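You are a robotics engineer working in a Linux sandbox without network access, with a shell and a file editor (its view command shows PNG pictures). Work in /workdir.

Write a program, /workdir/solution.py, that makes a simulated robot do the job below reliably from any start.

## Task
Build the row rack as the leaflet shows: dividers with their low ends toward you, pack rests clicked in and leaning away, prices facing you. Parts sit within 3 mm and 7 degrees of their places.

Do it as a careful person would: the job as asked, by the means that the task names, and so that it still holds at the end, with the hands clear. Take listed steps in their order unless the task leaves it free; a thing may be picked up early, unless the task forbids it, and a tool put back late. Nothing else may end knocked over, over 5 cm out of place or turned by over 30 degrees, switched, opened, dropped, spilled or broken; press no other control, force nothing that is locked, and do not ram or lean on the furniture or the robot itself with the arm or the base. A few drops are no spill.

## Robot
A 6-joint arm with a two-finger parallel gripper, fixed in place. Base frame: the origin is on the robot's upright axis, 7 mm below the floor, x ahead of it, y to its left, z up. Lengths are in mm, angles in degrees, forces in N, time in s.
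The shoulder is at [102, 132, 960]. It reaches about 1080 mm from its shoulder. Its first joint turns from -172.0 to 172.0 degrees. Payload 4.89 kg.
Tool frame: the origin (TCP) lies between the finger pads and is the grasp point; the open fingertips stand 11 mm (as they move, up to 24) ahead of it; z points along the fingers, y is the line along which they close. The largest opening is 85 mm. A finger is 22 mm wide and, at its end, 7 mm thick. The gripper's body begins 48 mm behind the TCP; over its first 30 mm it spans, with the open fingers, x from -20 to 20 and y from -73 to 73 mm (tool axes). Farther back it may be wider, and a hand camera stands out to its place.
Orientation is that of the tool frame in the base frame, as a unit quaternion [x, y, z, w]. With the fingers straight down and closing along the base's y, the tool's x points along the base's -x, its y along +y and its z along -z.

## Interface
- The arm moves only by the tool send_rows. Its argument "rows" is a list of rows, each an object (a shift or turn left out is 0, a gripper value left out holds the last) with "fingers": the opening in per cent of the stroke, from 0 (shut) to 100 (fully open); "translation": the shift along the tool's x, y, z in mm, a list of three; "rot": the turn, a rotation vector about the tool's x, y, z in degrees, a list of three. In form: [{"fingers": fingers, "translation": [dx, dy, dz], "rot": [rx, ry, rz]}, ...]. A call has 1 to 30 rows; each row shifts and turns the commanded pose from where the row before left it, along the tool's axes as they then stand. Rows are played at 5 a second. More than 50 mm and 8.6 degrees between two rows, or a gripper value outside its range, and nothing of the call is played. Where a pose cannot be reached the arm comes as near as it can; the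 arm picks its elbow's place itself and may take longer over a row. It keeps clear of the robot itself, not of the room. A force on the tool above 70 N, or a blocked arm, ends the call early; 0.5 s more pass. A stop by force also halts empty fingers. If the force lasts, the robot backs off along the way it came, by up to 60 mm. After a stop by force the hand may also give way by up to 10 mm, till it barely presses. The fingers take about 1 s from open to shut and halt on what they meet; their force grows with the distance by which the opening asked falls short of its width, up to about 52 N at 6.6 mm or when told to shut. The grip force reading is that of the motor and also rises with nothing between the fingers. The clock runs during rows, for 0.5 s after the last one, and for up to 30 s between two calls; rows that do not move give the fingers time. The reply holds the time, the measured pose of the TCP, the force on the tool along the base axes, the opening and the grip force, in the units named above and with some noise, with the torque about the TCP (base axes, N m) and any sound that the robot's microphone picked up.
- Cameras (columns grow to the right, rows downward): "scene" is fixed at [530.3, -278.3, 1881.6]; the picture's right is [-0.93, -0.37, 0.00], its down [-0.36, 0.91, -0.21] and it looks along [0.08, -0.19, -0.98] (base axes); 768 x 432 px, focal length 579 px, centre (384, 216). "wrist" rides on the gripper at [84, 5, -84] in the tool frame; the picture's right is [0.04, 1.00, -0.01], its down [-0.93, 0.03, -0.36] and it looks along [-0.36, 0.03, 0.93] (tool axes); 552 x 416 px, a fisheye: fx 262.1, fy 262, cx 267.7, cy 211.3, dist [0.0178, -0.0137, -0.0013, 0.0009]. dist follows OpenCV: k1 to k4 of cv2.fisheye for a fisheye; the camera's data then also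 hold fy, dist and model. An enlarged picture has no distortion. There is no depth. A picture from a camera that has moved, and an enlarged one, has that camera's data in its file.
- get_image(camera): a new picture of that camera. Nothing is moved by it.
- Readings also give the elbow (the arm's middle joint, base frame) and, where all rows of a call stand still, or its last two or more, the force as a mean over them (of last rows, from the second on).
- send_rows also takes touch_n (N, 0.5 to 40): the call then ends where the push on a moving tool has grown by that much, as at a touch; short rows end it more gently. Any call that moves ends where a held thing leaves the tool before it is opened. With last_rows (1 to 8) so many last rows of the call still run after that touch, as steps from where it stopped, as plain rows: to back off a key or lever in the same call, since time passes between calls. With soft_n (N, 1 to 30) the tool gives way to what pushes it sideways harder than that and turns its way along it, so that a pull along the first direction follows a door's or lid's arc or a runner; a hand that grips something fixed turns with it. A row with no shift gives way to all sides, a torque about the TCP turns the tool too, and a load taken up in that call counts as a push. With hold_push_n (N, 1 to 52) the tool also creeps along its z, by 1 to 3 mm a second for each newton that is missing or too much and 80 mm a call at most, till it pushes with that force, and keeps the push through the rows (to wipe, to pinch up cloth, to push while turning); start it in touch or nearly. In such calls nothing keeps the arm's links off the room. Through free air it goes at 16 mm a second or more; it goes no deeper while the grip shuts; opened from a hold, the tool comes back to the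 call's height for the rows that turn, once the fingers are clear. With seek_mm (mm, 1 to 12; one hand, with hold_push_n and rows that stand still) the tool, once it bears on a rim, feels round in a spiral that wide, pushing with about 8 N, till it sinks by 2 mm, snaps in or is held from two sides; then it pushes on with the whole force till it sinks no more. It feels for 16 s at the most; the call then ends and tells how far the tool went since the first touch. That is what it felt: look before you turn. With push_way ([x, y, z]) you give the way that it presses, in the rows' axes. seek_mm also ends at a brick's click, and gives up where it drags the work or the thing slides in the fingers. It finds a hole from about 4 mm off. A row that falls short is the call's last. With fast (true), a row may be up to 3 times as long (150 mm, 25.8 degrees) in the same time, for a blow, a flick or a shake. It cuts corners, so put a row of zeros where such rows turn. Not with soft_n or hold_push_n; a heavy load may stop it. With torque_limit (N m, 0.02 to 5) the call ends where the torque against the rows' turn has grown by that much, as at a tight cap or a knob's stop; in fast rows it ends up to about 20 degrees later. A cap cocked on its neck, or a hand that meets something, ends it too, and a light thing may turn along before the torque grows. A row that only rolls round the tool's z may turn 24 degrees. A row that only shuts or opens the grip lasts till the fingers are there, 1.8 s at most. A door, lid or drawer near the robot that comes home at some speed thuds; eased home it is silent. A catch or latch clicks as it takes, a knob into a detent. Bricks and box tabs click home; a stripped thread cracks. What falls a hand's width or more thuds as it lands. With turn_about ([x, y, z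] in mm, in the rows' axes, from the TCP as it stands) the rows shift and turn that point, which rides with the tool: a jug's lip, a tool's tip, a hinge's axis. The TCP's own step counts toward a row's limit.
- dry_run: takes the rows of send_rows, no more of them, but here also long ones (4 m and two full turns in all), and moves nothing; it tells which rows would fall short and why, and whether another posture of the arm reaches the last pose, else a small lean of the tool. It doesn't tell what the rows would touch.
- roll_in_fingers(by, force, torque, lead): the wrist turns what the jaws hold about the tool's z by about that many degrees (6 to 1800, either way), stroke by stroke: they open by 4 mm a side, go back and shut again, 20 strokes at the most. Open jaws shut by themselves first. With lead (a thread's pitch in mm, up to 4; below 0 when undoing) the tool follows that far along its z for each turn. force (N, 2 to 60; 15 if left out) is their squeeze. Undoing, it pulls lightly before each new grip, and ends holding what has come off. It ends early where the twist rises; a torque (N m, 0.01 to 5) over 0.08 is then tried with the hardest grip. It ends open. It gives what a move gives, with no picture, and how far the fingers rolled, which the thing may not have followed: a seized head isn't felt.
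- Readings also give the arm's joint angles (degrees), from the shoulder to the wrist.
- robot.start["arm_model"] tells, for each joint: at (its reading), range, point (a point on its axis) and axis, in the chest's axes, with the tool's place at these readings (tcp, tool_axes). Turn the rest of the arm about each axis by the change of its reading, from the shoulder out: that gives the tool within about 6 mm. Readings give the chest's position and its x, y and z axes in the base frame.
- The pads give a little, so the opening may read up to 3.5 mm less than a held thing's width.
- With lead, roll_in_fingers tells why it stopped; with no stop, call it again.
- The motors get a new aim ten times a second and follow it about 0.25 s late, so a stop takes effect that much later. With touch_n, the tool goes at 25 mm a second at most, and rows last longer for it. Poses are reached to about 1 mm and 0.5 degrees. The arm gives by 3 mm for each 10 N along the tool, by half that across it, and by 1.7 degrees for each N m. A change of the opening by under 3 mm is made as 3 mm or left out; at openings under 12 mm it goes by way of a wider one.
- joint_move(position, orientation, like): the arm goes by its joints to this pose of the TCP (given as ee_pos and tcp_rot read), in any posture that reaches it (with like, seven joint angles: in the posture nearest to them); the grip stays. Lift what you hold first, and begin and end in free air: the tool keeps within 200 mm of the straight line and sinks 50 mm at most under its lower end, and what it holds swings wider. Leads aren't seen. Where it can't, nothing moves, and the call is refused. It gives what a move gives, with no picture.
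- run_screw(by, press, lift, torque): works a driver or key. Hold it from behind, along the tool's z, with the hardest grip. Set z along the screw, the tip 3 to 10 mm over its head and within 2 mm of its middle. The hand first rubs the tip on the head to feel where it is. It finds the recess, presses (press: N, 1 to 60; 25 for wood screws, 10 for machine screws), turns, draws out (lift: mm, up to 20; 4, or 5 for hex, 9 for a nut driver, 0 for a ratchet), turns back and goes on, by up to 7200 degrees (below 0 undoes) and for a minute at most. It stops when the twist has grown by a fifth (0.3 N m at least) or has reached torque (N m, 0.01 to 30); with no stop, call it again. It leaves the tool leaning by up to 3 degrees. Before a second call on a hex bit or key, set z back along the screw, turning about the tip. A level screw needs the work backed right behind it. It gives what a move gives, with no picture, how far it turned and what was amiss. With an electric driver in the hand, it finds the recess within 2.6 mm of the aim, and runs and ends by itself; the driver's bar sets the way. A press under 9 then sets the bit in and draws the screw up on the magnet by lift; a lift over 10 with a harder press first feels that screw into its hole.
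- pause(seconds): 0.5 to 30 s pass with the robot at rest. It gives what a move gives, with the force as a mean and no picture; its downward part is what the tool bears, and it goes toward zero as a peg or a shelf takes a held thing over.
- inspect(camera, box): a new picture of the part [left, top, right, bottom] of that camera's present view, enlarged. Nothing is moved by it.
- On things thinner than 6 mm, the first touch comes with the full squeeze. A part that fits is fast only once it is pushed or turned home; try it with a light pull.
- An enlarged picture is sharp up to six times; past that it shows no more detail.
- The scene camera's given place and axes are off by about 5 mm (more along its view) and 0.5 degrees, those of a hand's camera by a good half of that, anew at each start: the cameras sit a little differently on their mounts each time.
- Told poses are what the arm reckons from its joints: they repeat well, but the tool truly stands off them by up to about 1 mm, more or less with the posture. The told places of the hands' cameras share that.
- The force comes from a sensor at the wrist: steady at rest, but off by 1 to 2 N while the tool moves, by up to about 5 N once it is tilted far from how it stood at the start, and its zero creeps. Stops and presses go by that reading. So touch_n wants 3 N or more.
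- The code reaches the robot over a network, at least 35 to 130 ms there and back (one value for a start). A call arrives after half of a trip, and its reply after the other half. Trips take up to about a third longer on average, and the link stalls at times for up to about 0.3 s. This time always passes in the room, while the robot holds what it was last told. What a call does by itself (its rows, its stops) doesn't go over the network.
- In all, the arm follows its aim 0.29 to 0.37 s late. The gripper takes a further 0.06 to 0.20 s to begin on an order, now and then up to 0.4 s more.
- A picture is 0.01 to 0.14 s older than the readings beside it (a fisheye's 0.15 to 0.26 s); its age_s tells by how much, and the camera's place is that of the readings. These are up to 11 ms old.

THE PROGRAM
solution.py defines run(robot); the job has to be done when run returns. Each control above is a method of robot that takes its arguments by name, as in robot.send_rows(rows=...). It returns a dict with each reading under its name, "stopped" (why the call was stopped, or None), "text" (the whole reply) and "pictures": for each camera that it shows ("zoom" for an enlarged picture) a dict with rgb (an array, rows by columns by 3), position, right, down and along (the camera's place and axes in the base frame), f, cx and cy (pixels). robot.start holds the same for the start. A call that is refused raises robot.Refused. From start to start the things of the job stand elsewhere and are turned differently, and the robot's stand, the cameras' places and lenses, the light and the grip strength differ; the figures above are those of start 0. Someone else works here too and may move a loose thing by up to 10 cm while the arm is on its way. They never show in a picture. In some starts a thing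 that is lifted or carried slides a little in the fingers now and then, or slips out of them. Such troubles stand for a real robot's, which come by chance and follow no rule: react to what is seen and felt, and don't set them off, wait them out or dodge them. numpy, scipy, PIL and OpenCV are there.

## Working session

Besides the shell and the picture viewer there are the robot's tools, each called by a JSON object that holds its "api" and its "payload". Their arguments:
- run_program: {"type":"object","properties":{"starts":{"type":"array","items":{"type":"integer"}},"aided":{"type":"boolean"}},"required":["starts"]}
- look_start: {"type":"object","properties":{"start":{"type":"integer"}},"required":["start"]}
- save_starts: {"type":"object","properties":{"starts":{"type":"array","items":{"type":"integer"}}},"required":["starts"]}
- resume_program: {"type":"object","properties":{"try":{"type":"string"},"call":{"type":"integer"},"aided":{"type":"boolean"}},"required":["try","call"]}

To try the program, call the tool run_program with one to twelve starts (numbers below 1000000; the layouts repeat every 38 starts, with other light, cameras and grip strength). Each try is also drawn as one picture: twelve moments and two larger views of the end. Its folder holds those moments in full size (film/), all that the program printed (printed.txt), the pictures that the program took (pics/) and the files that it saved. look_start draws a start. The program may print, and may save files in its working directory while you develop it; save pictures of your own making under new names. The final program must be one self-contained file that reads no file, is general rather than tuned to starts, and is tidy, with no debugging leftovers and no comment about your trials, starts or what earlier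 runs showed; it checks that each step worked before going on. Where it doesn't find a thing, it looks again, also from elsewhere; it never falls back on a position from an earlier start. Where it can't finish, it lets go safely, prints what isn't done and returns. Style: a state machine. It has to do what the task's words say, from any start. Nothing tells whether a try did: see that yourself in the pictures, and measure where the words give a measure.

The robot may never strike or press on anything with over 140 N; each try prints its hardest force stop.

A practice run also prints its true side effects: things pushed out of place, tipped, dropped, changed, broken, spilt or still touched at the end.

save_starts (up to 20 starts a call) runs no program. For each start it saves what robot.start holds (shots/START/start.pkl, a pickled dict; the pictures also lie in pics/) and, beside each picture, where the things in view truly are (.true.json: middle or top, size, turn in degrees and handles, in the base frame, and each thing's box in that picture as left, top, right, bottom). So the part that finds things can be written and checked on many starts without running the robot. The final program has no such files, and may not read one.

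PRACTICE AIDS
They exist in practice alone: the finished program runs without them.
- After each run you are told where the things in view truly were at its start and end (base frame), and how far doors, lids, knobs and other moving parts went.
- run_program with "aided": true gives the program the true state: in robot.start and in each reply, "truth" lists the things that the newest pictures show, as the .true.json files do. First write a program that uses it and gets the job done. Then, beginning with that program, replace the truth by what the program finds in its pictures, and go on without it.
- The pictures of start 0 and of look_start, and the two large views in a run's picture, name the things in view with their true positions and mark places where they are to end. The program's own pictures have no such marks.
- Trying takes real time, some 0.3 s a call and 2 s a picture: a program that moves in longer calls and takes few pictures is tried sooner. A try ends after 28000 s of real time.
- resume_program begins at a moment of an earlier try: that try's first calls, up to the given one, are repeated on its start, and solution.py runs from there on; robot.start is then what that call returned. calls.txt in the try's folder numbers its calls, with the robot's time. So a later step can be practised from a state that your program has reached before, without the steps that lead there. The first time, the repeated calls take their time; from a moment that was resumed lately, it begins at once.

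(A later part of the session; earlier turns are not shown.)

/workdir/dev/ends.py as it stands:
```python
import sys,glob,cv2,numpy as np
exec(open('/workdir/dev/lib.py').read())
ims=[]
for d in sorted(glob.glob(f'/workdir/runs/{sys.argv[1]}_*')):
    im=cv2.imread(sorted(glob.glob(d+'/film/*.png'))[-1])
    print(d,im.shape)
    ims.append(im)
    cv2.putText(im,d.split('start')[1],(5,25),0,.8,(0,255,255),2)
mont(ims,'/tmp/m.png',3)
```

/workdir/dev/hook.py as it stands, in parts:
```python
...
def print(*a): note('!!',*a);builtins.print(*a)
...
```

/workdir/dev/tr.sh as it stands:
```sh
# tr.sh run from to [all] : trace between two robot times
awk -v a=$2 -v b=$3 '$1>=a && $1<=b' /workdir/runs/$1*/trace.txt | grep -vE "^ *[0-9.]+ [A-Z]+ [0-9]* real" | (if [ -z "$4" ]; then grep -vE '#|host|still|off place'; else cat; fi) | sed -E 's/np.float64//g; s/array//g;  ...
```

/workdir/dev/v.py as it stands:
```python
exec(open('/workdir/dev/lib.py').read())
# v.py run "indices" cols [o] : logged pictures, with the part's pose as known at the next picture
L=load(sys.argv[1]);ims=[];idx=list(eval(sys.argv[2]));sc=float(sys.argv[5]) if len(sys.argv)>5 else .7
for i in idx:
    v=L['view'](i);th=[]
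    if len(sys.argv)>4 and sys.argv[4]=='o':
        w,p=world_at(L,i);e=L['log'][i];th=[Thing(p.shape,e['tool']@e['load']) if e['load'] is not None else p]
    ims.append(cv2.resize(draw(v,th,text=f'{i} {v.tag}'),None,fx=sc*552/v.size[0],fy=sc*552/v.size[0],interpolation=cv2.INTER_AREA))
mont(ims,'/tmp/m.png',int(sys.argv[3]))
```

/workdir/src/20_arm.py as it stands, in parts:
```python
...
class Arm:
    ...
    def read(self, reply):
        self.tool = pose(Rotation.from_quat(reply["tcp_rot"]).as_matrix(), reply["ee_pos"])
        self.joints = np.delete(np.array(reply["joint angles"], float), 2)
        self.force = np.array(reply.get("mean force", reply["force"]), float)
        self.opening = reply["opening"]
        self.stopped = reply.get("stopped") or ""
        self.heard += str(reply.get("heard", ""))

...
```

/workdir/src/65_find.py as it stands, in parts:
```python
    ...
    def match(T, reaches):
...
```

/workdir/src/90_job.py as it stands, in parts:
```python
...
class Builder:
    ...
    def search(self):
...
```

```bash
cd /workdir && sh dev/tr.sh 044_start152023 1178 1290 a | grep -v "match 0\.[0-6]" | head -50; python dev/v.py 044_start152023 "196,208,220,229" 2; for f in runs/0[34]*/trace.txt; do grep -A3 "touch_n': 20" $f | grep -E "#" | head -4| sed "s|^|$(echo $f | cut -c6-21)|" | sed -E 's/ +/ /g' | cut -c1-120; done
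```

```text
1178.8 match 0.81 [205, 206, 207] [-67.4 -74.4 -15.8 89.2 7.6 8.5] 
1178.8 price False
1187.3 #763 12 {'touch_n': 6} F [-0.4 1.1 -0.5] o 45.2 
1190.3 #765 16 {'touch_n': 20} F [-0.3 1.4 1.6] o 33.6 st 5: the force on the tool ch pop
1206.0 host True [208, 209, 210] [0.84 0.84 0.62] [ 0.8 0.3 0. 0. -0. -0.1]
1206.0 host True [208, 209, 210] [0.92 0.92 0.61] [ 1.6 -2. -0. 0. 0. 0.5]
1224.9 match 0.90 [211, 212, 213] [-0.4 20.8 -8.6 -0.1 -0.4 -0.9] 
1224.9 host True [211, 213, 212] [0.82 0.82 0.65] [-0.4 0.3 0. 0. -0. 0. ]
1224.9 plan 8 grip 616 w 33 cost 2 tilt 16 -> home [ 0. 18. -10.] tilt 16 0.2s
1230.3 still True 214 0.94
1233.7 #791 13 {'touch_n': 6} [ 0. -0. 0.3] F [-0.4 1. -0. ] o 45.2 
1235.1 #792 1 [ 0. -0. 0.5] F [-0.6 0.8 0.1] o 33.6 
1236.9 #793 4 {'touch_n': 15} [ 0.2 -0.3 18.2] F [-0.2 0.9 -0.5] o 33.6 
1236.9 took [ 0.1 0. 0.5 0. -0. 0. ]
1238.9 host True [215] [0.86 0.86 0.46] [ 0.8 0.2 -0. -0. 0. -0.1]
1238.9 load 0.93 216 in tool [ 0.1 0.1 -1.5 -0. -0.6 0. ]
1240.6 #798 3 [ 0.2 -0.8 32. ] F [-0.2 0.8 -0.4] o 33.6 
1242.3 #799 5 {'touch_n': 8} [ 0.1 -1. 14.1] F [-0.5 1.3 -0.3] o 33.6 
1244.0 #800 10 {'touch_n': 6} [-0.1 -0.1 7.8] F [ 0.4 1.2 -1.7] o 33.6 st 6: the force on the tool ch 
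1261.8 #801 5 {'hold_push_n': 9, 'seek_mm': 3} [ 0.6 -2.3 1.3] F [0.1 1.3 6.3] o 33.6 
1261.8 lower True [-0.5 -2.5 1.3 -0.1 0.9 -0.6]
1263.5 #802 5 {'hold_push_n': 20} [ 0.6 -2.2 1.1] F [ 4. 4.9 17.4] o 33.6 
1265.2 #803 5 {'hold_push_n': 30} [ 0.7 -2.1 0.9] F [ 2.4 4. 27.7] o 33.6 
1267.0 #804 5 {'hold_push_n': 40} [-0.3 -2.1 0.1] F [ 1.6 5.6 37.2] o 33.6 snap
1268.5 #805 4 [-0.2 -2.3 0.1] F [11.2 3.7 8.7] o 33.6 
1269.8 #806 3 [-0.2 -2.4 0.1] F [6.2 1.7 3.3] o 33.9 
1271.2 #807 3 [-0.2 -2.3 0.1] F [5.2 0.2 0. ] o 33.9 
1272.5 #808 3 [-0.2 -2.3 0.1] F [2.8 1.2 0.2] o 33.9 
1272.5 click True
1273.8 #809 3 [-0.2 -2.3 0.1] F [1.3 2.9 0.9] o 33.9 
1275.2 #810 3 [-0.3 -2.2 0.1] F [-0.9 1.4 1.6] o 33.9 
1276.3 #811 1 [-0.5 -2.2 -0.9] F [-0.6 1. -0. ] o 45.5 
1278.2 #812 6 [-0.5 -1.9 39.4] F [-0.4 1.2 -0.7] o 45.5 
1288.2 match 0.93 [217, 218, 219] [ 0.1 18. -9.4 -0. -0.4 0.2] 
1288.2 host True [217, 219, 218] [0.95 0.95 0.71] [ 0.2 -3.1 -0. 0. 0. 0.1]
1288.2 off place [-0.1 0.7 0.6 0.1 -0.3 -0.4]
037_start76007/t1251.5 #877 16 {'touch_n': 20} F [-9.1 5.7 5.1] o 35.2 pop
037_start76007/t1665.9 #1076 14 {'touch_n': 20} F [ 4.6 -3.3 2.3] o 35.2 pop
037_start76020/t 433.3 #321 16 {'touch_n': 20} F [ 2.2 -1.8 0.8] o 35.1 stopped in row 10: the force on the tool c pop
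037_start76027/t1281.2 #820 16 {'touch_n': 20} F [5.9 0.8 2.6] o 34.0 stopped in row 4: the force on the tool ch pop
037_start76027/t1703.1 #1004 4 {'touch_n': 20} F [3. 0.3 3.8] o 34.3 pop
038_start114007/1389.8 #798 16 {'touch_n': 20} F [-6.3 4.9 0.6] o 35.1 pop
038_start114007/1391.5 #799 1 F [-0.4 1.4 -0.4] o 46.7 snap
038_start114007/2128.3 #1197 12 {'touch_n': 20} F [ 4.9 -5.4 1.9] o 35.1 pop
039_start114015/1158.0 #741 16 {'touch_n': 20} F [6.5 1.1 0.7] o 34.7 stopped in row 6: the force on the tool ch pop
039_start114015/2070.7 #1204 6 {'touch_n': 20} F [ 6.9 -0.2 3.2] o 34.7 
040_start114031/2350.0 #1224 16 {'touch_n': 20} F [-11.9 -1.4 7.6] o 34.0 pop
044_start152023/1190.3 #765 16 {'touch_n': 20} F [-0.3 1.4 1.6] o 33.6 stopped in row 5: the force on the tool ch pop
044_start152028/1308.9 #816 16 {'touch_n': 20} F [-5.9 -0.5 2.4] o 34.1 pop
044_start152028/1310.5 #817 1 F [-0.8 0.4 -0.5] o 46.8 snap
```

View /tmp/m.png

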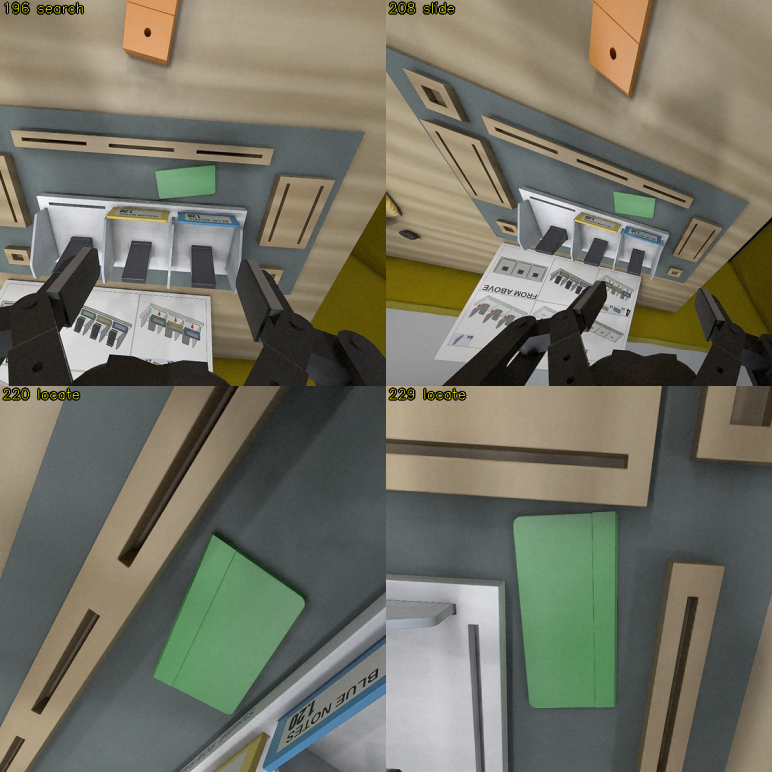

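```bash
cd /workdir && python - <<'E'
import glob,re,numpy as np
out=[]
for f in sorted(glob.glob('runs/0[34]*/trace.txt')):
    L=open(f).read().split('\n')
    for i,l in enumerate(L):
        if "{'hold_push_n': 7}" in l:
            F=lambda l:np.array(re.search(r'F \[([^\]]*)\]',l).group(1).split(),float)
            a=F(l);out.append((round(np.hypot(*a[:2])/a[2],2),f[5:20],a[2]))
print(len(out));print(sorted(o[0].item() for o in out))
E
grep -n "SLIDE" runs/044_start152023/trace.txt runs/044_start152028/trace.txt | head; sed -n '758,766p' runs/044_start152023/calls.txt | cut -c1-150; cat src/50_world.py
```

```text
194
[0.05, 0.07, 0.07, 0.09, 0.09, 0.1, 0.11, 0.11, 0.11, 0.12, 0.12, 0.13, 0.14, 0.14, 0.14, 0.15, 0.16, 0.16, 0.17, 0.17, 0.18, 0.18, 0.19, 0.19, 0.2, 0.2, 0.2, 0.2, 0.21, 0.22, 0.22, 0.23, 0.23, 0.23, 0.24, 0.24, 0.24, 0.24, 0.25, 0.25, 0.25, 0.26, 0.26, 0.26, 0.26, 0.26, 0.26, 0.27, 0.28, 0.28, 0.28, 0.29, 0.29, 0.29, 0.29, 0.29, 0.3, 0.3, 0.31, 0.31, 0.31, 0.31, 0.31, 0.31, 0.31, 0.32, 0.33, 0.33, 0.34, 0.34, 0.34, 0.34, 0.34, 0.34, 0.34, 0.35, 0.35, 0.35, 0.35, 0.35, 0.35, 0.36, 0.36, 0.37, 0.37, 0.37, 0.37, 0.37, 0.38, 0.38, 0.39, 0.39, 0.39, 0.39, 0.39, 0.4, 0.4, 0.4, 0.4, 0.4, 0.4, 0.41, 0.41, 0.41, 0.42, 0.42, 0.42, 0.43, 0.43, 0.43, 0.44, 0.44, 0.45, 0.46, 0.46, 0.46, 0.46, 0.46, 0.47, 0.47, 0.48, 0.49, 0.5, 0.5, 0.5, 0.51, 0.51, 0.52, 0.52, 0.52, 0.52, 0.52, 0.53, 0.53, 0.53, 0.53, 0.54, 0.54, 0.55, 0.55, 0.55, 0.55, 0.57, 0.57, 0.58, 0.58, 0.58, 0.59, 0.59, 0.59, 0.59, 0.6, 0.62, 0.62, 0.63, 0.63, 0.63, 0.64, 0.64, 0.64, 0.64, 0.64, 0.65, 0.69, 0.69, 0.7, 0.7, 0.72, 0.72, 0.72, 0.75, 0.76, 0.76, 0.76, 0.79, 0.8, 0.8, 0.8, 0.81, 0.81, 0.81, 0.81, 0.81, 0.82, 0.86, 0.86, 0.87, 0.89, 0.89, 0.93, 1.0, 1.38, 3.54, 5.0]
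runs/044_start152023/trace.txt:484:1178.8 SLIDE 9 real 1889
runs/044_start152028/trace.txt:504:1293.1 SLIDE 4 real 2152
758 1174.5 s dry_run
759 1178.8 s send_rows
760 1178.9 s inspect
761 1180.8 s dry_run
762 1184.2 s send_rows
763 1187.3 s send_rows
764 1188.8 s send_rows
765 1190.3 s send_rows
766 1191.6 s send_rows


# --------------------------------------------------------------------------- what stands where

MARGINS = (0.0, 1.5, 3.0, 6.0, 9.0, 15.0)   # sideways clearances that are told apart
BODY_LEVEL = 3                              # the hand's body always keeps at least this one of them
LEDGE = 3.5                                 # a lying part doesn't slide up a step this high
TALLEST = 125.0                             # what has not been looked at is taken to be this high
BACK_WALL = 320.0                           # nothing goes farther back than the leaflet's top
HEADROOM, HEADROOM_FROM = 570.0, -60.0      # the arm stays this low over the back of the table


class Terrain:
    """The heights of all that stands on the table, mapped in the board's frame."""
    CELL, LOW, HIGH = 1.5, np.array([-720.0, -600.0]), np.array([840.0, 420.0])

    def __init__(self, board, table, things, clutter=()):
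        self.into = inverse(board)
        heights = np.full(self.cells(self.HIGH) + 1, table, np.float32)
        clutter = apply(self.into, np.reshape(clutter, (-1, 3)))
        np.maximum.at(heights, tuple(self.cells(clutter).T), clutter[:, 2])
        heights = cv2.morphologyEx(cv2.dilate(heights, None), cv2.MORPH_CLOSE, np.ones((25, 25)))
        heights[:, self.cells(np.array([0, BACK_WALL]))[1]:] = 2000
        for thing in things:
            for solid in thing.shape.solids:
                self.add(heights, apply(self.into @ thing.T, solid))
        self.levels = [cv2.dilate(heights, cv2.getStructuringElement(cv2.MORPH_ELLIPSE, (size, size)))
                       for size in (2 * int(margin / self.CELL) + 1 for margin in MARGINS)]
        reach = np.hypot(*np.mgrid[-5:6, -5:6]) * 8 * self.CELL
        self.for_links = ndimage.grey_dilation(self.levels[-1][::8, ::8], footprint=reach < LINK_RADIUS,
                                               structure=np.sqrt(np.maximum(LINK_RADIUS ** 2 - reach ** 2, 0)))

    def cells(self, points):
        return ((np.clip(points[..., :2], self.LOW, self.HIGH) - self.LOW) / self.CELL + 0.5).astype(int)

    def add(self, heights, corners):
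        cells = self.cells(corners)
        low, high = cells.min(axis=0), cells.max(axis=0) + 1
        covered = np.zeros(high - low, np.uint8)
        cv2.fillConvexPoly(covered, cv2.convexHull((cells - low)[:, ::-1].astype(np.int32)), 1)
        inside = np.argwhere(covered) + low
        planes = ConvexHull(corners).equations
        planes = planes[planes[:, 2] > 0.15]
        top = (-((inside * self.CELL + self.LOW) @ planes[:, :2].T + planes[:, 3]) / planes[:, 2]).min(axis=1)
        heights[tuple(inside.T)] = np.maximum(heights[tuple(inside.T)], top)

    def above(self, points, level=0):
        """How high points are over the heights within one of the margins."""
        points = apply(self.into, points)
        cells = self.cells(points)
        return points[..., 2] - self.levels[level][cells[..., 0], cells[..., 1]]

    def settled(self, kind, T):
        """The pose into which a lying part sinks and tips when it is pressed down at its centre."""
        centre, points = apply(T, kind.centre), apply(T, kind.bulk)
        above = self.above(points)
        ground = np.column_stack([(points - centre)[:, :2], -above])[above > -LEDGE]
        planes = ConvexHull(np.vstack([ground, block(0, 0, 9, 9, (-999, -998))])).equations
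        *normal, offset = max(planes[planes[:, 2] > 1e-6], key=lambda plane: plane[3] / plane[2])
        return shift(z=-offset / normal[2]) @ turn_about(np.degrees(np.cross(Z, normal)), centre) @ T

    def clears_links(self, spheres):
        spheres = apply(self.into, spheres)
        cells = self.cells(spheres) // 8
        low_enough = (spheres[..., 2] + LINK_RADIUS < HEADROOM) | (spheres[..., 1] + LINK_RADIUS < HEADROOM_FROM)
        return np.all(low_enough & (spheres[..., 2] > self.for_links[cells[..., 0], cells[..., 1]] + 5), axis=-1)

    def room(self, poses, hand):
        """The widest margin that the hand keeps at each pose; negative where it would hit something."""
        room, alive = np.full(len(poses), -1.0), np.arange(len(poses))
        for level, margin in enumerate(MARGINS):
            alive = alive[self.above(apply(poses[alive], hand.finger_points), level).min(axis=1) > 0]
            if level == 0 or level > BODY_LEVEL:
                alive = alive[self.above(apply(poses[alive], hand.body_points), max(level, BODY_LEVEL)).min(axis=1) > 2]
            room[alive] = margin
        return room


class Part(Thing):
    """A part of the kit; its pose is None while it is held or lost."""

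    def __init__(self, kind, likeness, homes):
        super().__init__(kind.shape, None)
        self.kind, self.likeness, self.homes = kind, likeness, homes
        self.home = None          # the one of its homes that it has been seen to sit in
        self.last_spot = None     # where it was when it got lost
        self.haunts = []          # poses to look at first if it is lost
        self.drag_aims = []       # poses that it was to be dragged to since it was last lifted
        self.clicked = False      # whether a pack rest has been pressed home where it now is
        self.price_seen = False   # whether a fence's price has shown which way round and up it is
        self.tries = 0            # takes, drags and mishaps
        self.blocked = 0          # how often no way was found to take it


class World:
    """All that is known of the table."""

    def __init__(self, base, scale):
        self.scale = scale
        self.base = Thing(base_shape(scale), base)
        self.board = Thing(board_shape(scale), levelled(base))
        self.leaflet = Thing(leaflet_shape(850, 1.08), self.on_board(*LEAFLET_FOOT) @ turn(X * LEAFLET_SLOPE))
        self.parts = []
        self.clutter = None   # points on things that don't belong to the kit, once they have been looked for

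    def on_board(self, x, y, z):
        return self.board.T @ shift(*self.scale * np.array([x, y, z]))

    def move(self, host, T):
        """Notes a new pose of the board or the base, and of the parts that are fitted."""
        host.T = T
        for part in self.parts:
            part.T = part.home.T if part.home else part.T

    def ground(self, points):
        """The points on the table, the board or the base under some points; narrow gaps are bridged."""
        bare = Terrain(self.board.T, TABLE_TOP * self.scale, [self.board, self.base])
        return points - np.outer(bare.above(points, len(MARGINS) - 1), Z)

    def things(self, but=None):
        return [t for t in (self.board, self.base, self.leaflet, *self.parts) if t is not but and t.T is not None]

    def terrain(self, but=None):
        if self.clutter is None:
            return Terrain(self.board.T, TALLEST, [self.leaflet])
        return Terrain(self.board.T, TABLE_TOP * self.scale, self.things(but), self.clutter)


# --------------------------------------------------------------------------- getting about

LIFTS = (0, 25, 50, 80, 120, 170, -40)   # how far the hand may rise at the beginning and sink at the end of a way
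ARCHES = (0, 6, 12, -6)                  # by how many degrees the shoulder may raise the arm in between


class Mover:
    """Takes the hand, and what it holds, clear of everything to a pose or to a place to look from."""

    def __init__(self, arm, eyes):
        self.arm, self.eyes, self.kinematics = arm, eyes, arm.kinematics
        self.world = None
        self.load = None   # the held part, with its pose in the tool frame

    def swing(self, start, end, arch=0):
        """Poses, a row apart, by which the joints turn evenly from one pose to another."""
        def path(count):
            raised = np.outer(np.sin(np.linspace(0, np.pi, count)), (0, arch, 0, arch, 0, 0))
            return self.kinematics.forward(np.linspace(first, last, count) - raised)

        first, last = self.kinematics.solve(np.array([start, end]))[0]
        poses = path(13)
        longest = np.max([np.divide(gap(a, b), (ROW_MM, ROW_DEG)) for a, b in zip(poses, poses[1:])])
        return list(path(int(12 * longest) + 2))

    def airy(self, poses, hand, terrain, height=15.0, least_spare=1.0):
        """At which poses the arm, the hand and its load are well clear of everything."""
        points = [hand.finger_points, hand.body_points]
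        if self.load:
            points.append(apply(self.load.T, self.load.shape.points))
        q, spare = self.kinematics.solve(poses)
        clear = terrain.above(apply(poses, np.vstack(points)), len(MARGINS) - 1).min(axis=1) > height
        return clear & (spare > least_spare) & terrain.clears_links(self.kinematics.spheres(q))

    def routes(self, start, goal, hand, terrain):
        """Clear ways up, across and down to a goal: those with ample room first, and of them the lowest."""
        spare = min(self.kinematics.solve(start[None])[1][0], 0) - 1.5
        lifts = sorted(itertools.product(LIFTS, LIFTS), key=lambda pair: np.abs(pair).sum())
        for height, arch, (first, last) in itertools.product((20 if self.load else 45, 10), ARCHES, lifts):
            needs = hand, terrain, height, spare
            up, over = shift(z=first) @ start, shift(z=last) @ goal
            if self.airy(np.array([up, over]), *needs).all():
                path = self.swing(up, over, arch)
                between = [blend(a, b, 0.5) for a, b in zip(path, path[1:])]
                if self.airy(np.array([*path, *between]), *needs).all():
                    rise = self.arm.steps(start, up, 25) + [up] if first else []
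                    sink = [over] + self.arm.steps(over, goal, 25) if last else []
                    yield [*rise, *path[1:], *sink]

    def travel(self, goals, opening=None):
        """Goes to the first of the goals to which there is a way."""
        hand = self.arm.hand(*sorted((self.arm.opening, opening or self.arm.opening)))
        terrain = self.world and self.world.terrain()
        for goal in goals:
            paths = self.routes(self.arm.aim, goal, hand, terrain) if terrain else [self.swing(self.arm.aim, goal)[1:]]
            path = next(filter(self.arm.can_follow, itertools.islice(paths, 12)), None)
            if path:
                self.arm.follow(path, opening, settle=3)
                self.arm.settle_aim()
                return
        raise Stuck("there is no clear way for the arm")

    def park(self):
        """Draws the arm back to where it leaves the scene camera the freest view of the table."""
        camera, origin = self.eyes.scene_camera, self.kinematics.origin
        if self.world:
            height, watched = self.world.board.T[2, 3] + 190, apply(self.world.board.T, disc(1, 0.25) * (450, 300, 0))
        else:
            height = self.arm.aim[2, 3]
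            watched = camera[:3, 3] + camera[:3, 2] * (height - 300 - camera[2, 3]) / camera[2, 2] + disc(300, 75)
        ahead = heading(watched.mean(axis=0) - origin)
        poses = np.array([shift(*origin[:2], height) @ turn(Z * (ahead + aside)) @ frame(-X, -Z, X * radius)
                          for aside in range(-30, 61, 10) for radius in (340, 400)])
        q, spare = self.kinematics.solve(poses)
        links = self.kinematics.spheres(q)[:, :, None] - camera[:3, 3]
        freedom = np.minimum(angle_between(links, watched - camera[:3, 3]), 10).mean(axis=(1, 2))
        order = np.argsort(1e-4 * np.abs(q - self.arm.joints).max(axis=1) - freedom * (spare > 0))
        self.travel(poses[order])

    def look_at(self, target, distance, earlier=(), like=None, facing=None, but=None):
        """Aims the wrist camera at a point: from a new side, near the tool pose like, or before a plate's face."""
        board, camera = self.world.board.T, self.arm.camera
        poses = []
        for yaw, lean, aside in itertools.product(range(0, 360, 15), (0, 18, 36), (-0.4, 0, 0.4)):
            T = board @ turn(Z * yaw) @ frame(X, -Z) @ turn(-Y * lean)
            poses.append(shift(*target - apply(T @ camera, distance * unit((aside, -0.25, 1)))) @ T)
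        poses = np.array(poses)
        poses = poses[self.airy(poses, self.arm.hand(STROKE), self.world.terrain())]
        q, spare = self.kinematics.solve(poses)
        eyes = (poses @ camera)[:, :3, 3]
        wish = self.kinematics.solve((self.arm.aim if like is None else like)[None])[0]
        cost = np.abs(q - wish).max(axis=1) + 0.2 * np.abs(q - wish).sum(axis=1) + 60 * ramp(spare, 8, 0)
        for view in earlier:
            cost += 400 * ramp(angle_between(eyes - target, view.eye - target), 40, 0)
        if facing is not None:
            before = unit(eyes - target) @ facing
            cost += 600 * ramp(np.abs(before) if earlier else before, 0.33, 0)
        probes = target + grid((-15, 15), (-15, 15), (0, 10))
        for thing in self.world.things(but):
            if thing in self.world.parts and np.linalg.norm(thing.middle - target) < 150:
                cost += [150 * thing.hides(eye, probes).mean() for eye in eyes]
        self.travel(poses[np.argsort(cost)[:6]], None if self.load else STROKE)
```

```bash
cd /workdir && cat src/40_kit.py
```

```text
# --------------------------------------------------------------------------- the kit
# Sizes at scale 1. The base's and the board's frames lie at the middle of the base's top as the kit is laid out:
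# x to the right, y away from the builder. A part's frame lies at the middle of its foot, with z up when it is fitted.

PITCH = 101.15
PLATE = 3.9
SLOT_DEPTH = 10.0
MAT_TOP, TABLE_TOP, HOLDER_TOP, HOLDER_FLOOR = -17.0, -26.0, -4.8, -14.3
DIVIDER_SLOTS = [((i - 1.5) * PITCH, 3.25) for i in range(4)]
FENCE_SLOTS = [((i - 1) * PITCH, -51.75) for i in range(3)]
SOCKETS = [((i - 1) * PITCH, 18.5) for i in range(3)]
REST_HOLDERS = [(233.7, -152.5), (233.7, 62.0), (-233.7, 62.0)]
DIVIDER_HOLDERS = [(side * 233.7 + step, -61.9) for side in (-1, 1) for step in (-23.85, 23.85)]
FENCE_HOLDERS = [((i - 1) * 119.2, -143.3) for i in range(3)]
TABLE = (-470.0, -420.0), (700.0, 270.0)
LEAFLET_FOOT, LEAFLET_SLOPE, LEAFLET_SIZE = (0.0, 135.0, -20.0), 60.0, (420.0, 305.0)
DRAWN_FENCES = [[(x + 32.2 * i, 69 - 8 * i, 0) for x in (-173.5, -39.5)] for i in range(3)]   # in its last drawings


def base_shape(scale):
    holes = [(DIVIDER_SLOTS, 4.4, 95.7), (FENCE_SLOTS, 88.6, 4.4), (SOCKETS, 19.4, 13.5)]
    return Shape([block(0, 0, 324.4, 126.2, (MAT_TOP, 0))],
                 [rim(*at, length, width, 0) for places, length, width in holes for at in places], 3.0, scale)


def board_shape(scale):
    solids = [block(0, -33.5, 591, 295.6, (TABLE_TOP, MAT_TOP)), block(*FENCE_HOLDERS[1], 352.4, 21, (MAT_TOP, -2.2))]
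    solids += [block(side * 233.7, -61.9, 76.3, 114.1, (MAT_TOP, -1.1)) for side in (-1, 1)]
    solids += [block(*at, 42, 34.2, (MAT_TOP, HOLDER_TOP)) for at in REST_HOLDERS]
    return Shape(solids, [rim(*at, 19.6, 13.8, HOLDER_TOP) for at in REST_HOLDERS], 4.0, scale)


def leaflet_shape(width, scale, backing=40.0):
    return Shape([block(0, LEAFLET_SIZE[1] / 2, width, LEAFLET_SIZE[1], (-backing, 0))], (), 6.0, scale)


def plate_shape(corners, scale):
    return Shape([[(x, y, z) for x, z in rounded(corners) for y in (-PLATE / 2, PLATE / 2)]], (), 2.5, scale)


def brightness(rgb):
    return ramp(rgb.min(axis=-1), 60, 170)


def anything(rgb):
    return np.full(rgb.shape[:-1], UNSEEN)


def chroma(rgb):
    """Colour without brightness, as a complex number: the angle is the hue, the size the saturation."""
    return rgb @ np.exp(2j * np.pi * np.arange(3) / 3) / (rgb.max(axis=-1) + 12)


def median_chroma(tones):
    return complex(np.median(np.real(tones)), np.median(np.imag(tones))) if len(tones) else 1e-9


def paperiness(rgb):
    return ramp(rgb.min(axis=-1), 40, 80) * ramp(np.abs(chroma(rgb)), 0.16, 0.08)


def greyness(rgb):
    """Grey, but neither glaring white like the base nor greenish like the board."""
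    colour = chroma(rgb)
    green = np.real(colour / np.exp(2.4j))
    return ramp(rgb.min(axis=-1), 240, 200) * ramp(np.abs(colour), 0.3, 0.15) * ramp(green, 0.09, 0.045)


def blackness(rgb):
    return ramp(rgb.max(axis=-1), 150, 50) * greyness(rgb)


def unlike(seen, colour):
    """How clearly chromas differ from a colour, in hue or in saturation."""
    return ramp(np.hypot(np.angle(seen / colour, deg=True) / 4, np.log(np.abs(seen / colour) + 1e-9) / 0.2), 1, 2)


def hue_likeness(colour, wood, table):
    """Of a colour's hue, but not coloured like the holders' wood, and better not like the table."""
    def likeness(rgb):
        seen = chroma(rgb)
        apart = unlike(seen, wood) * (0.6 + 0.4 * unlike(seen, table))
        return apart * ramp(np.abs(np.angle(seen / colour, deg=True)), 48, 18) * ramp(np.abs(seen), 0.15, 0.35)

    return likeness


class Kind:
    """A kind of part: its shape, the ways it lies on a flat top, and the ways to grip it."""

    def __init__(self, name, shape, arm):
        self.name, self.shape, self.arm = name, shape, arm
        self.probes = np.vstack([shape.corners, shape.points[::6]])
        box = zip(shape.corners.min(axis=0), shape.corners.max(axis=0))
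        lattice = grid(*(np.linspace(low, high, int((high - low) / 4.5) + 2) for low, high in box))
        self.bulk = np.vstack([shape.corners, lattice[shape.distance(lattice) < 0.1]])
        self.centre = self.bulk.mean(axis=0)
        self.grips = np.zeros((0, 4, 4))   # tool poses in the part's frame
        self.widths, self.costs, self.by_edges = np.zeros(0), np.zeros(0), np.zeros(0, bool)
        self.lying = []
        self.look_alikes = [np.eye(4)]   # turned like this, the part looks much the same

    def lies_on(self, *sides):
        """Notes the poses in which the part lies on those faces of its hull that look most nearly to the sides."""
        faces = ConvexHull(self.shape.corners).equations
        for side in sides:
            down = faces[np.argmax(faces[:, :3] @ side), :3]
            T = inverse(frame(unit(np.cross(down, Z if abs(down[2]) < 0.9 else Y)), -down, self.shape.middle))
            self.lying.append(shift(z=-apply(T, self.shape.corners)[:, 2].min()) @ T)

    def lies(self, T):
        """Whether a part at pose T lies rather than stands."""
        return max((T @ inverse(lying))[2, 2] for lying in self.lying) > 0.8

    def add_grips(self, closing, width, way, anchors, depths, swing, cost=0.0, by_edges=False):
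        """Adds grips that come in along a way, or swung off it, and reach some depth past an anchor point."""
        scale = self.shape.scale
        hand, pad = self.arm.hand(scale * width + CLEARANCE), grid(range(-10, 11, 2), [0], range(-30, 0))
        found = []
        for anchor, depth, angle, side in itertools.product(anchors, depths, range(-swing, swing + 1, 8), (-1, 1)):
            z, tilt = apply(turn(closing * angle), unit(way)), np.radians(abs(angle))
            tip = scale * np.array(anchor) + z * (scale * depth - PAD / 2 * np.sin(tilt)) / np.cos(tilt)
            if by_edges:   # only the foremost corners of the pads touch the part
                tip = scale * np.array(anchor) + way * depth + np.cross(closing, z) * np.sign(angle) * PAD / 2
            at_tip = frame(np.cross(side * closing, z), z, tip)
            grip = at_tip @ shift(z=-tip_ahead(scale * width))
            area = 2 * np.sum(self.shape.distance(apply(at_tip, pad)) < 0)
            if (by_edges or area >= 100) and hand.shape.distance(apply(inverse(grip), self.probes)).min() > 2:
                found.append((grip, scale * width, cost + 40 * ramp(area, 420, 60) ** 2, by_edges))
        old = (self.grips, self.widths, self.costs, self.by_edges)
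        self.grips, self.widths, self.costs, self.by_edges = (np.concatenate(pair) for pair in zip(old, zip(*found)))


def rest_kind(scale, arm):
    """A wedge that leans toward +y, on a foot with a tenon under it."""
    wedge = [(x, y, z) for x in (-16.75, 16.75) for y, z in ((-11.8, 17.6), (11.8, 17.6), (14.8, 78.3), (6.9, 78.3))]
    tenon = np.vstack([block(0, 0, 19, 13.3, (1.9, 10)), block(0, 0, 17, 11.3, [0.4])])
    kind = Kind("pack rest", Shape([wedge, block(0, 0, 33.6, 29.8, (10, 17.6)), tenon], (), 2.0, scale), arm)
    front, back = unit((0, -0.94, 0.33)), unit((0, 1, 0.02))
    kind.lies_on(front, back, X, -X)
    kind.look_alikes.append(half_turn((0, 0.15, 1), (0, -2.5, 0)))
    for way in (front, back):
        kind.add_grips(X, 33.6, way, [(0, 2.5, 38), (0, 4.5, 47)], (6.5, 4), 72)
        kind.add_grips(X, 33.6, way, [(0, 0, 16), (0, 1.5, 28)], (7, 3, 0, -3, -6), 56, 5)
    kind.add_grips(X, 33.6, -Z, [(0, 4, 55)], (13,), 40)
    for way in (X, -X):
        kind.add_grips(unit((0, 1, -0.16)), 20, way, [(0, 3.8, 46)], (10,), 64, 40)
    return kind


def divider_kind(scale, arm):
    """A plate whose low end is at -x."""
    outline = [(-47.6, 0, 0), (47.6, 0, 0), (47.6, 71, 7.5), (19, 71, 15), (-47.6, 33.8, 3.5)]
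    kind = Kind("divider", plate_shape(outline, scale), arm)
    kind.lies_on(Y, -Y)
    kind.look_alikes += [turn(Z * 180), half_turn((1, 0, 0.26), (-47.6, 0, 15.8))]
    kind.add_grips(Y, PLATE, -Z, [(-8, 0, 42), (8, 0, 50), (28, 0, 56)], (11, 4), 56)
    kind.add_grips(Y, PLATE, Z, [(0, 0, 12), (28, 0, 12)], (9,), 48, 15)
    kind.add_grips(Y, PLATE, X, [(-36, 0, 13)], (10, 4), 56, 15)
    kind.add_grips(Y, PLATE, -X, [(36, 0, 13), (36, 0, 54)], (10, 4), 56, 15)
    for way in (Y, -Y):
        kind.add_grips(Z, 71, way, [(31, 0, 35.5)], (1.2,), 48, 40, True)
    return kind


def fence_kind(scale, arm):
    """A plate whose price is on the face at -y."""
    kind = Kind("fence", plate_shape([(-43.6, 0, 0), (43.6, 0, 0), (43.6, 44, 5), (-43.6, 44, 5)], scale), arm)
    kind.lies_on(Y, -Y)
    kind.add_grips(Y, PLATE, -Z, [(0, 0, 33)], (10, 4), 48)
    kind.add_grips(Y, PLATE, -Z, [(-26, 0, 33), (26, 0, 33)], (10, 4), 56, 8)
    for side in (-1, 1):
        kind.add_grips(Y, PLATE, -side * X, [(32 * side, 0, 12), (32 * side, 0, 31)], (10, 4), 56, 15)
    for way in (Y, -Y):
        kind.add_grips(Z, 44, way, [(-27, 0, 22), (27, 0, 22)], (1.2,), 48, 40, True)
    return kind
```

```bash
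cd /workdir && python - <<'E'
import glob,re,numpy as np,collections
F=lambda l:np.array(re.search(r'F \[([^\]]*)\]',l).group(1).split(),float)
rows=[];C=collections.Counter();S=[]
for f in sorted(glob.glob('runs/03[7-9]*/trace.txt')+glob.glob('runs/04*/trace.txt')):
    L=open(f).read().split('\n');part=None;n=0;seek=False;prev='';state=''
    for i,l in enumerate(L):
        if '044_start152014' in f and l and float(l.split()[0])>930: break
        if '044_start152028' in f and l and float(l.split()[0])>1353: break
        m=re.match(r' *[\d.]+ ([A-Z]+) (\d+) real',l)
        if m: prev,state=state,m.group(1);part=int(m.group(2));n=0;seek=False
        if "{'touch_n': 15}" in l:
            j=i-1
            while j>0 and "touch_n': 6" not in L[j]: j-=1
            if 'stopped' not in L[j]: rows.append((round(F(l)[2]-F(L[j])[2],1),f[5:21],l.split()[0],part))
        if state=='PUT':
            if "{'touch_n': 8}" in l: n+=1
            if 'seek_mm' in l: seek=True
            if ' lower ' in l and n:
                k='rest' if part<3 else 'div' if part<7 else 'fence'
                C[(k,prev,n,seek,'True' in l)]+=1
                if 'False' in l: S.append((f[5:21],k,n,seek,re.sub(' +',' ',l),F(L[i+1])[2] if 'F [' in L[i+1] else None))
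rows.sort();print(len(rows));print(*rows[:8],sep='\n')
for k in sorted(C): print(k,C[k])
for s in S: print(*s)
E
python dev/ends.py 044
```

```text
1399
(np.float64(-11.0), '044_start152028/', '1352.0', 1)
(np.float64(-6.0), '044_start152028/', '843.0', 4)
(np.float64(-5.2), '039_start114000/', '1040.8', 7)
(np.float64(-5.0), '037_start76009/t', '2253.3', 9)
(np.float64(-5.0), '040_start114031/', '2784.8', 8)
(np.float64(-4.8), '043_start152028/', '811.8', 4)
(np.float64(-4.7), '037_start76037/t', '1392.9', 8)
(np.float64(-4.3), '040_start114028/', '912.2', 4)
('div', 'RETHINK', 1, False, False) 5
('div', 'RETHINK', 1, False, True) 10
('div', 'RETHINK', 1, True, True) 2
('div', 'RETHINK', 2, False, True) 2
('div', 'RETHINK', 2, True, True) 1
('div', 'RETHINK', 3, False, True) 3
('div', 'RETHINK', 6, True, False) 1
('div', 'TAKE', 1, False, False) 11
('div', 'TAKE', 1, False, True) 243
('div', 'TAKE', 1, True, False) 1
('div', 'TAKE', 1, True, True) 4
('div', 'TAKE', 2, False, True) 35
('div', 'TAKE', 3, False, False) 1
('div', 'TAKE', 3, False, True) 17
('div', 'TAKE', 3, True, True) 1
('div', 'TAKE', 4, False, True) 3
('div', 'TAKE', 5, False, False) 1
('div', 'TAKE', 6, True, False) 10
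('div', 'TAKE', 6, True, True) 13
('fence', 'RETHINK', 1, False, True) 3
('fence', 'RETHINK', 1, True, True) 1
('fence', 'RETHINK', 6, True, False) 3
('fence', 'RETHINK', 6, True, True) 3
('fence', 'TAKE', 1, False, False) 4
('fence', 'TAKE', 1, False, True) 175
('fence', 'TAKE', 1, True, False) 2
('fence', 'TAKE', 1, True, True) 25
('fence', 'TAKE', 2, False, False) 1
('fence', 'TAKE', 2, False, True) 21
('fence', 'TAKE', 2, True, True) 5
('fence', 'TAKE', 3, False, True) 7
('fence', 'TAKE', 3, True, True) 2
('fence', 'TAKE', 4, False, True) 10
('fence', 'TAKE', 4, True, True) 1
('fence', 'TAKE', 5, False, True) 5
('fence', 'TAKE', 6, False, True) 7
('fence', 'TAKE', 6, True, False) 5
('fence', 'TAKE', 6, True, True) 8
('rest', 'RETHINK', 1, False, False) 7
('rest', 'RETHINK', 1, False, True) 4
('rest', 'RETHINK', 1, True, True) 1
('rest', 'RETHINK', 2, False, True) 3
('rest', 'RETHINK', 6, True, True) 1
('rest', 'TAKE', 1, False, False) 6
('rest', 'TAKE', 1, False, True) 328
('rest', 'TAKE', 1, True, False) 4
('rest', 'TAKE', 1, True, True) 68
('rest', 'TAKE', 2, False, True) 39
('rest', 'TAKE', 2, True, True) 9
('rest', 'TAKE', 3, False, True) 11
('rest', 'TAKE', 3, True, True) 1
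('rest', 'TAKE', 4, False, True) 2
('rest', 'TAKE', 6, False, True) 5
('rest', 'TAKE', 6, True, False) 2
('rest', 'TAKE', 6, True, True) 31
037_start76000/t rest 1 True  448.2 lower False [ 1.8 -1.6 5.7 0.6 0.6 -0. ] -0.4
037_start76003/t div 6 True  912.6 lower False [ 0.5 -0.5 8.3 0.3 0.1 -2.1] -0.1
037_start76009/t fence 1 False 2267.4 lower False [15.4 -0.1 0.2 -0.3 -0.1 -0.2] -2.9
037_start76020/t div 1 False 1573.4 lower False [ 0.2 0.6 15.5 -0. -0. -0.1] 0.1
037_start76020/t fence 6 True 2803.5 lower False [-3.1 0.7 9.7 0.1 -0. 0.5] 0.3
037_start76023/t rest 1 True  543.6 lower False [ 1.6 -0.7 7.4 0.5 1. 0.6] -0.6
037_start76023/t div 6 True  934.4 lower False [ 1.1 -0.4 8.6 0.8 0.1 1.1] -1.3
038_start114001/ rest 1 False  387.5 lower False [-0.4 -0.1 13.1 -0.1 0.2 0.1] 0.2
038_start114001/ div 6 True  758.2 lower False [-1.4 -1.7 10.9 -0.3 -0.1 1. ] -0.6
038_start114007/ div 6 True 1006.1 lower False [-2.1 -0.1 10.7 0.2 0.1 0.2] -1.0
038_start114007/ fence 1 False 1628.6 lower False [ 0.6 0.8 12.9 -0. -0.1 0.3] 0.2
038_start114009/ div 1 False  729.6 lower False [ 0.5 -0.3 14.5 0.2 0. -0.2] 0.3
038_start114009/ div 1 False 1353.7 lower False [ 1.2 -0.3 15. -0.3 -0.1 -0.3] 0.3
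038_start114009/ div 1 False 1373.4 lower False [-0. -0.3 15.2 -0. 0.1 0.2] 0.1
038_start114009/ div 1 False 1393.0 lower False [ 1.9 0.2 18.3 -0. -0.7 0. ] 0.3
038_start114009/ div 1 False 1499.6 lower False [-0.7 0.3 20.2 -0. 0.1 0.2] 0.2
038_start114009/ div 1 False 1710.4 lower False [ 0.7 -0. 14.7 0.1 0.1 -0.2] 1.2
038_start114009/ div 1 False 1727.0 lower False [-0.2 0.1 13.9 0. -0. 0.2] 1.0
038_start114009/ div 1 False 2624.5 lower False [16.7 0.2 -0.2 -0.2 -0.1 0.1] -1.0
038_start114009/ div 1 True 2834.0 lower False [-0.4 0.2 8.2 0.8 1. 2.1] -0.4
038_start114009/ div 1 False 2850.4 lower False [-0.8 0.4 16.4 -0.1 0.5 0.1] -0.7
038_start114011/ rest 6 True  618.0 lower False [ 0.4 2.3 10.1 -2.2 -1.8 1.2] -1.0
039_start114000/ fence 6 True 1083.5 lower False [10.8 1.1 -1.3 2.1 0.1 0.2] -0.1
039_start114003/ fence 1 True 1220.5 lower False [-0.4 -1.3 7.9 0.2 -0.4 2.7] -0.2
039_start114006/ div 1 False  725.7 lower False [ 0.2 0.4 25.2 0. 0.1 -0. ] 0.1
039_start114006/ div 6 True  770.8 lower False [-1.6 -0.2 9.1 -0.3 -0.5 -0.6] 0.3
039_start114010/ div 6 True  931.6 lower False [ 0.1 -1.3 6.5 1.6 -0.7 0.1] -0.8
039_start114012/ div 1 False 1027.4 lower False [ 1.2 -0.4 25.2 0.1 0.1 0.2] -0.8
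039_start114013/ rest 1 False  516.0 lower False [-0.5 0.5 13.3 -0.2 0.1 -0.1] 0.6
039_start114013/ rest 1 False  534.2 lower False [ 0.8 0.1 13.1 -0.3 -0.1 0. ] 0.7
039_start114015/ rest 1 True  751.6 lower False [ 0.9 2.3 7.1 0.1 0.1 -0.2] -0.8
039_start114015/ fence 6 True 1577.9 lower False [13.8 0.4 -1.4 -0.4 0.4 -0.6] 1.0
039_start114015/ fence 2 False 1721.0 lower False [ 0.9 -1.2 13.3 0. -0.1 -0. ] 0.8
039_start114015/ fence 6 True 1765.9 lower False [-2.2 0.7 9.9 -0.2 -0.3 -1.5] 1.2
039_start114015/ fence 6 True 1810.2 lower False [-0.9 0.8 10.7 0.6 -0.3 1.2] 0.9
039_start114015/ fence 6 True 1854.9 lower False [-2.3 -0.4 11.8 0.6 -0. -1.5] 0.9
040_start114031/ rest 1 False  840.1 lower False [ 0.3 -0.6 14.6 -0.1 -0.1 -0. ] 0.4
040_start114031/ rest 1 False  868.1 lower False [-0.3 0.1 14. 0.2 -0.1 -0.1] 0.8
040_start114031/ rest 1 False  915.7 lower False [-0.2 0. 18.2 -0.4 0.1 0.1] 0.3
040_start114031/ fence 1 False 2487.6 lower False [15. 0. -0.4 -0.2 -0.1 -0. ] -0.4
040_start114031/ fence 6 True 2827.7 lower False [13.8 3.8 0. -0.6 0.2 0.8] -0.1
040_start114037/ div 1 False  741.2 lower False [ 1. -0.1 17.8 -0.3 -0. 0.1] -1.2
042_start152009/ div 6 True  905.7 lower False [ 0.6 0. 7.9 1.5 -0.3 1.1] -0.4
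042_start152034/ rest 1 False  355.6 lower False [-0.7 -0.5 17.1 -0.3 0.4 -0. ] 1.0
042_start152034/ rest 1 False  374.6 lower False [-0.2 -0.3 17.3 -0.3 0.4 -0. ] 1.1
042_start152034/ rest 1 False  419.1 lower False [-0.7 -0.6 26.3 -0.6 0.1 -0.1] 1.0
042_start152034/ rest 1 False  463.5 lower False [-0.3 -0.5 25.6 -0.3 0.2 -0.2] 0.6
042_start152034/ rest 1 False  508.7 lower False [-1.1 0. 25.1 -0.3 0.1 -0.2] 0.9
043_start152016/ rest 1 False  259.5 lower False [-0.1 -0.2 24.8 -0.3 -0.3 0.2] -0.6
043_start152016/ div 6 True  941.0 lower False [ 1. 0.5 6.7 -1.5 -0.5 -0.2] -0.8
043_start152028/ div 6 True  662.4 lower False [-6.6 -0.7 8. 0.5 1.3 -1.3] -0.9
043_start152028/ div 5 False  836.9 lower False [15.8 1.2 -0.3 -0.2 0. -0.2] 1.3
043_start152028/ div 1 False  855.6 lower False [14.8 0.1 -0.2 0.3 -0.1 0.2] 1.2
043_start152034/ rest 1 False  384.3 lower False [-0.1 0.7 13.4 -0.2 0.1 0. ] 0.9
043_start152034/ fence 1 False  945.2 lower False [ 0.3 0.2 13.6 -0.1 -0.3 -0.2] 0.6
044_start152013/ fence 1 True  924.2 lower False [-0.7 -0.7 5.7 0.8 0. 0.4] -1.3
044_start152014/ rest 1 True  792.2 lower False [-3.3 -0.9 5.7 0.9 1.2 -1. ] -0.6
044_start152014/ div 6 True  925.6 lower False [ 0.9 0.9 7.9 -1.2 0.3 3. ] -7.8
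044_start152022/ div 1 False  694.4 lower False [ 1. 0.1 14.3 0. -0. -0. ] -0.7
044_start152025/ rest 6 True  584.0 lower False [ 0.3 1. 10.6 -1.4 0.2 0.3] 1.1
044_start152025/ div 3 False  718.3 lower False [ 0.3 0.1 14.4 0. 0.3 0.2] -0.6
044_start152025/ div 1 False  833.9 lower False [ 0.5 -0.2 18.9 -0.2 -0.2 -0.2] -0.8
044_start152025/ fence 6 True 1123.0 lower False [ 0.8 -2.1 10.7 0.2 0.1 0.1] -0.9
044_start152028/ div 6 True  889.6 lower False [15.1 -2.5 0.3 -1. -0.2 -0.1] 0.9
/workdir/runs/044_start152000 (400, 640, 3)
/workdir/runs/044_start152006 (400, 640, 3)
/workdir/runs/044_start152010 (400, 640, 3)
/workdir/runs/044_start152013 (400, 640, 3)
/workdir/runs/044_start152014 (400, 640, 3)
/workdir/runs/044_start152015 (400, 640, 3)
/workdir/runs/044_start152017 (400, 640, 3)
/workdir/runs/044_start152020 (400, 640, 3)
/workdir/runs/044_start152022 (400, 640, 3)
/workdir/runs/044_start152023 (400, 640, 3)
/workdir/runs/044_start152025 (400, 640, 3)
/workdir/runs/044_start152028 (400, 640, 3)
```

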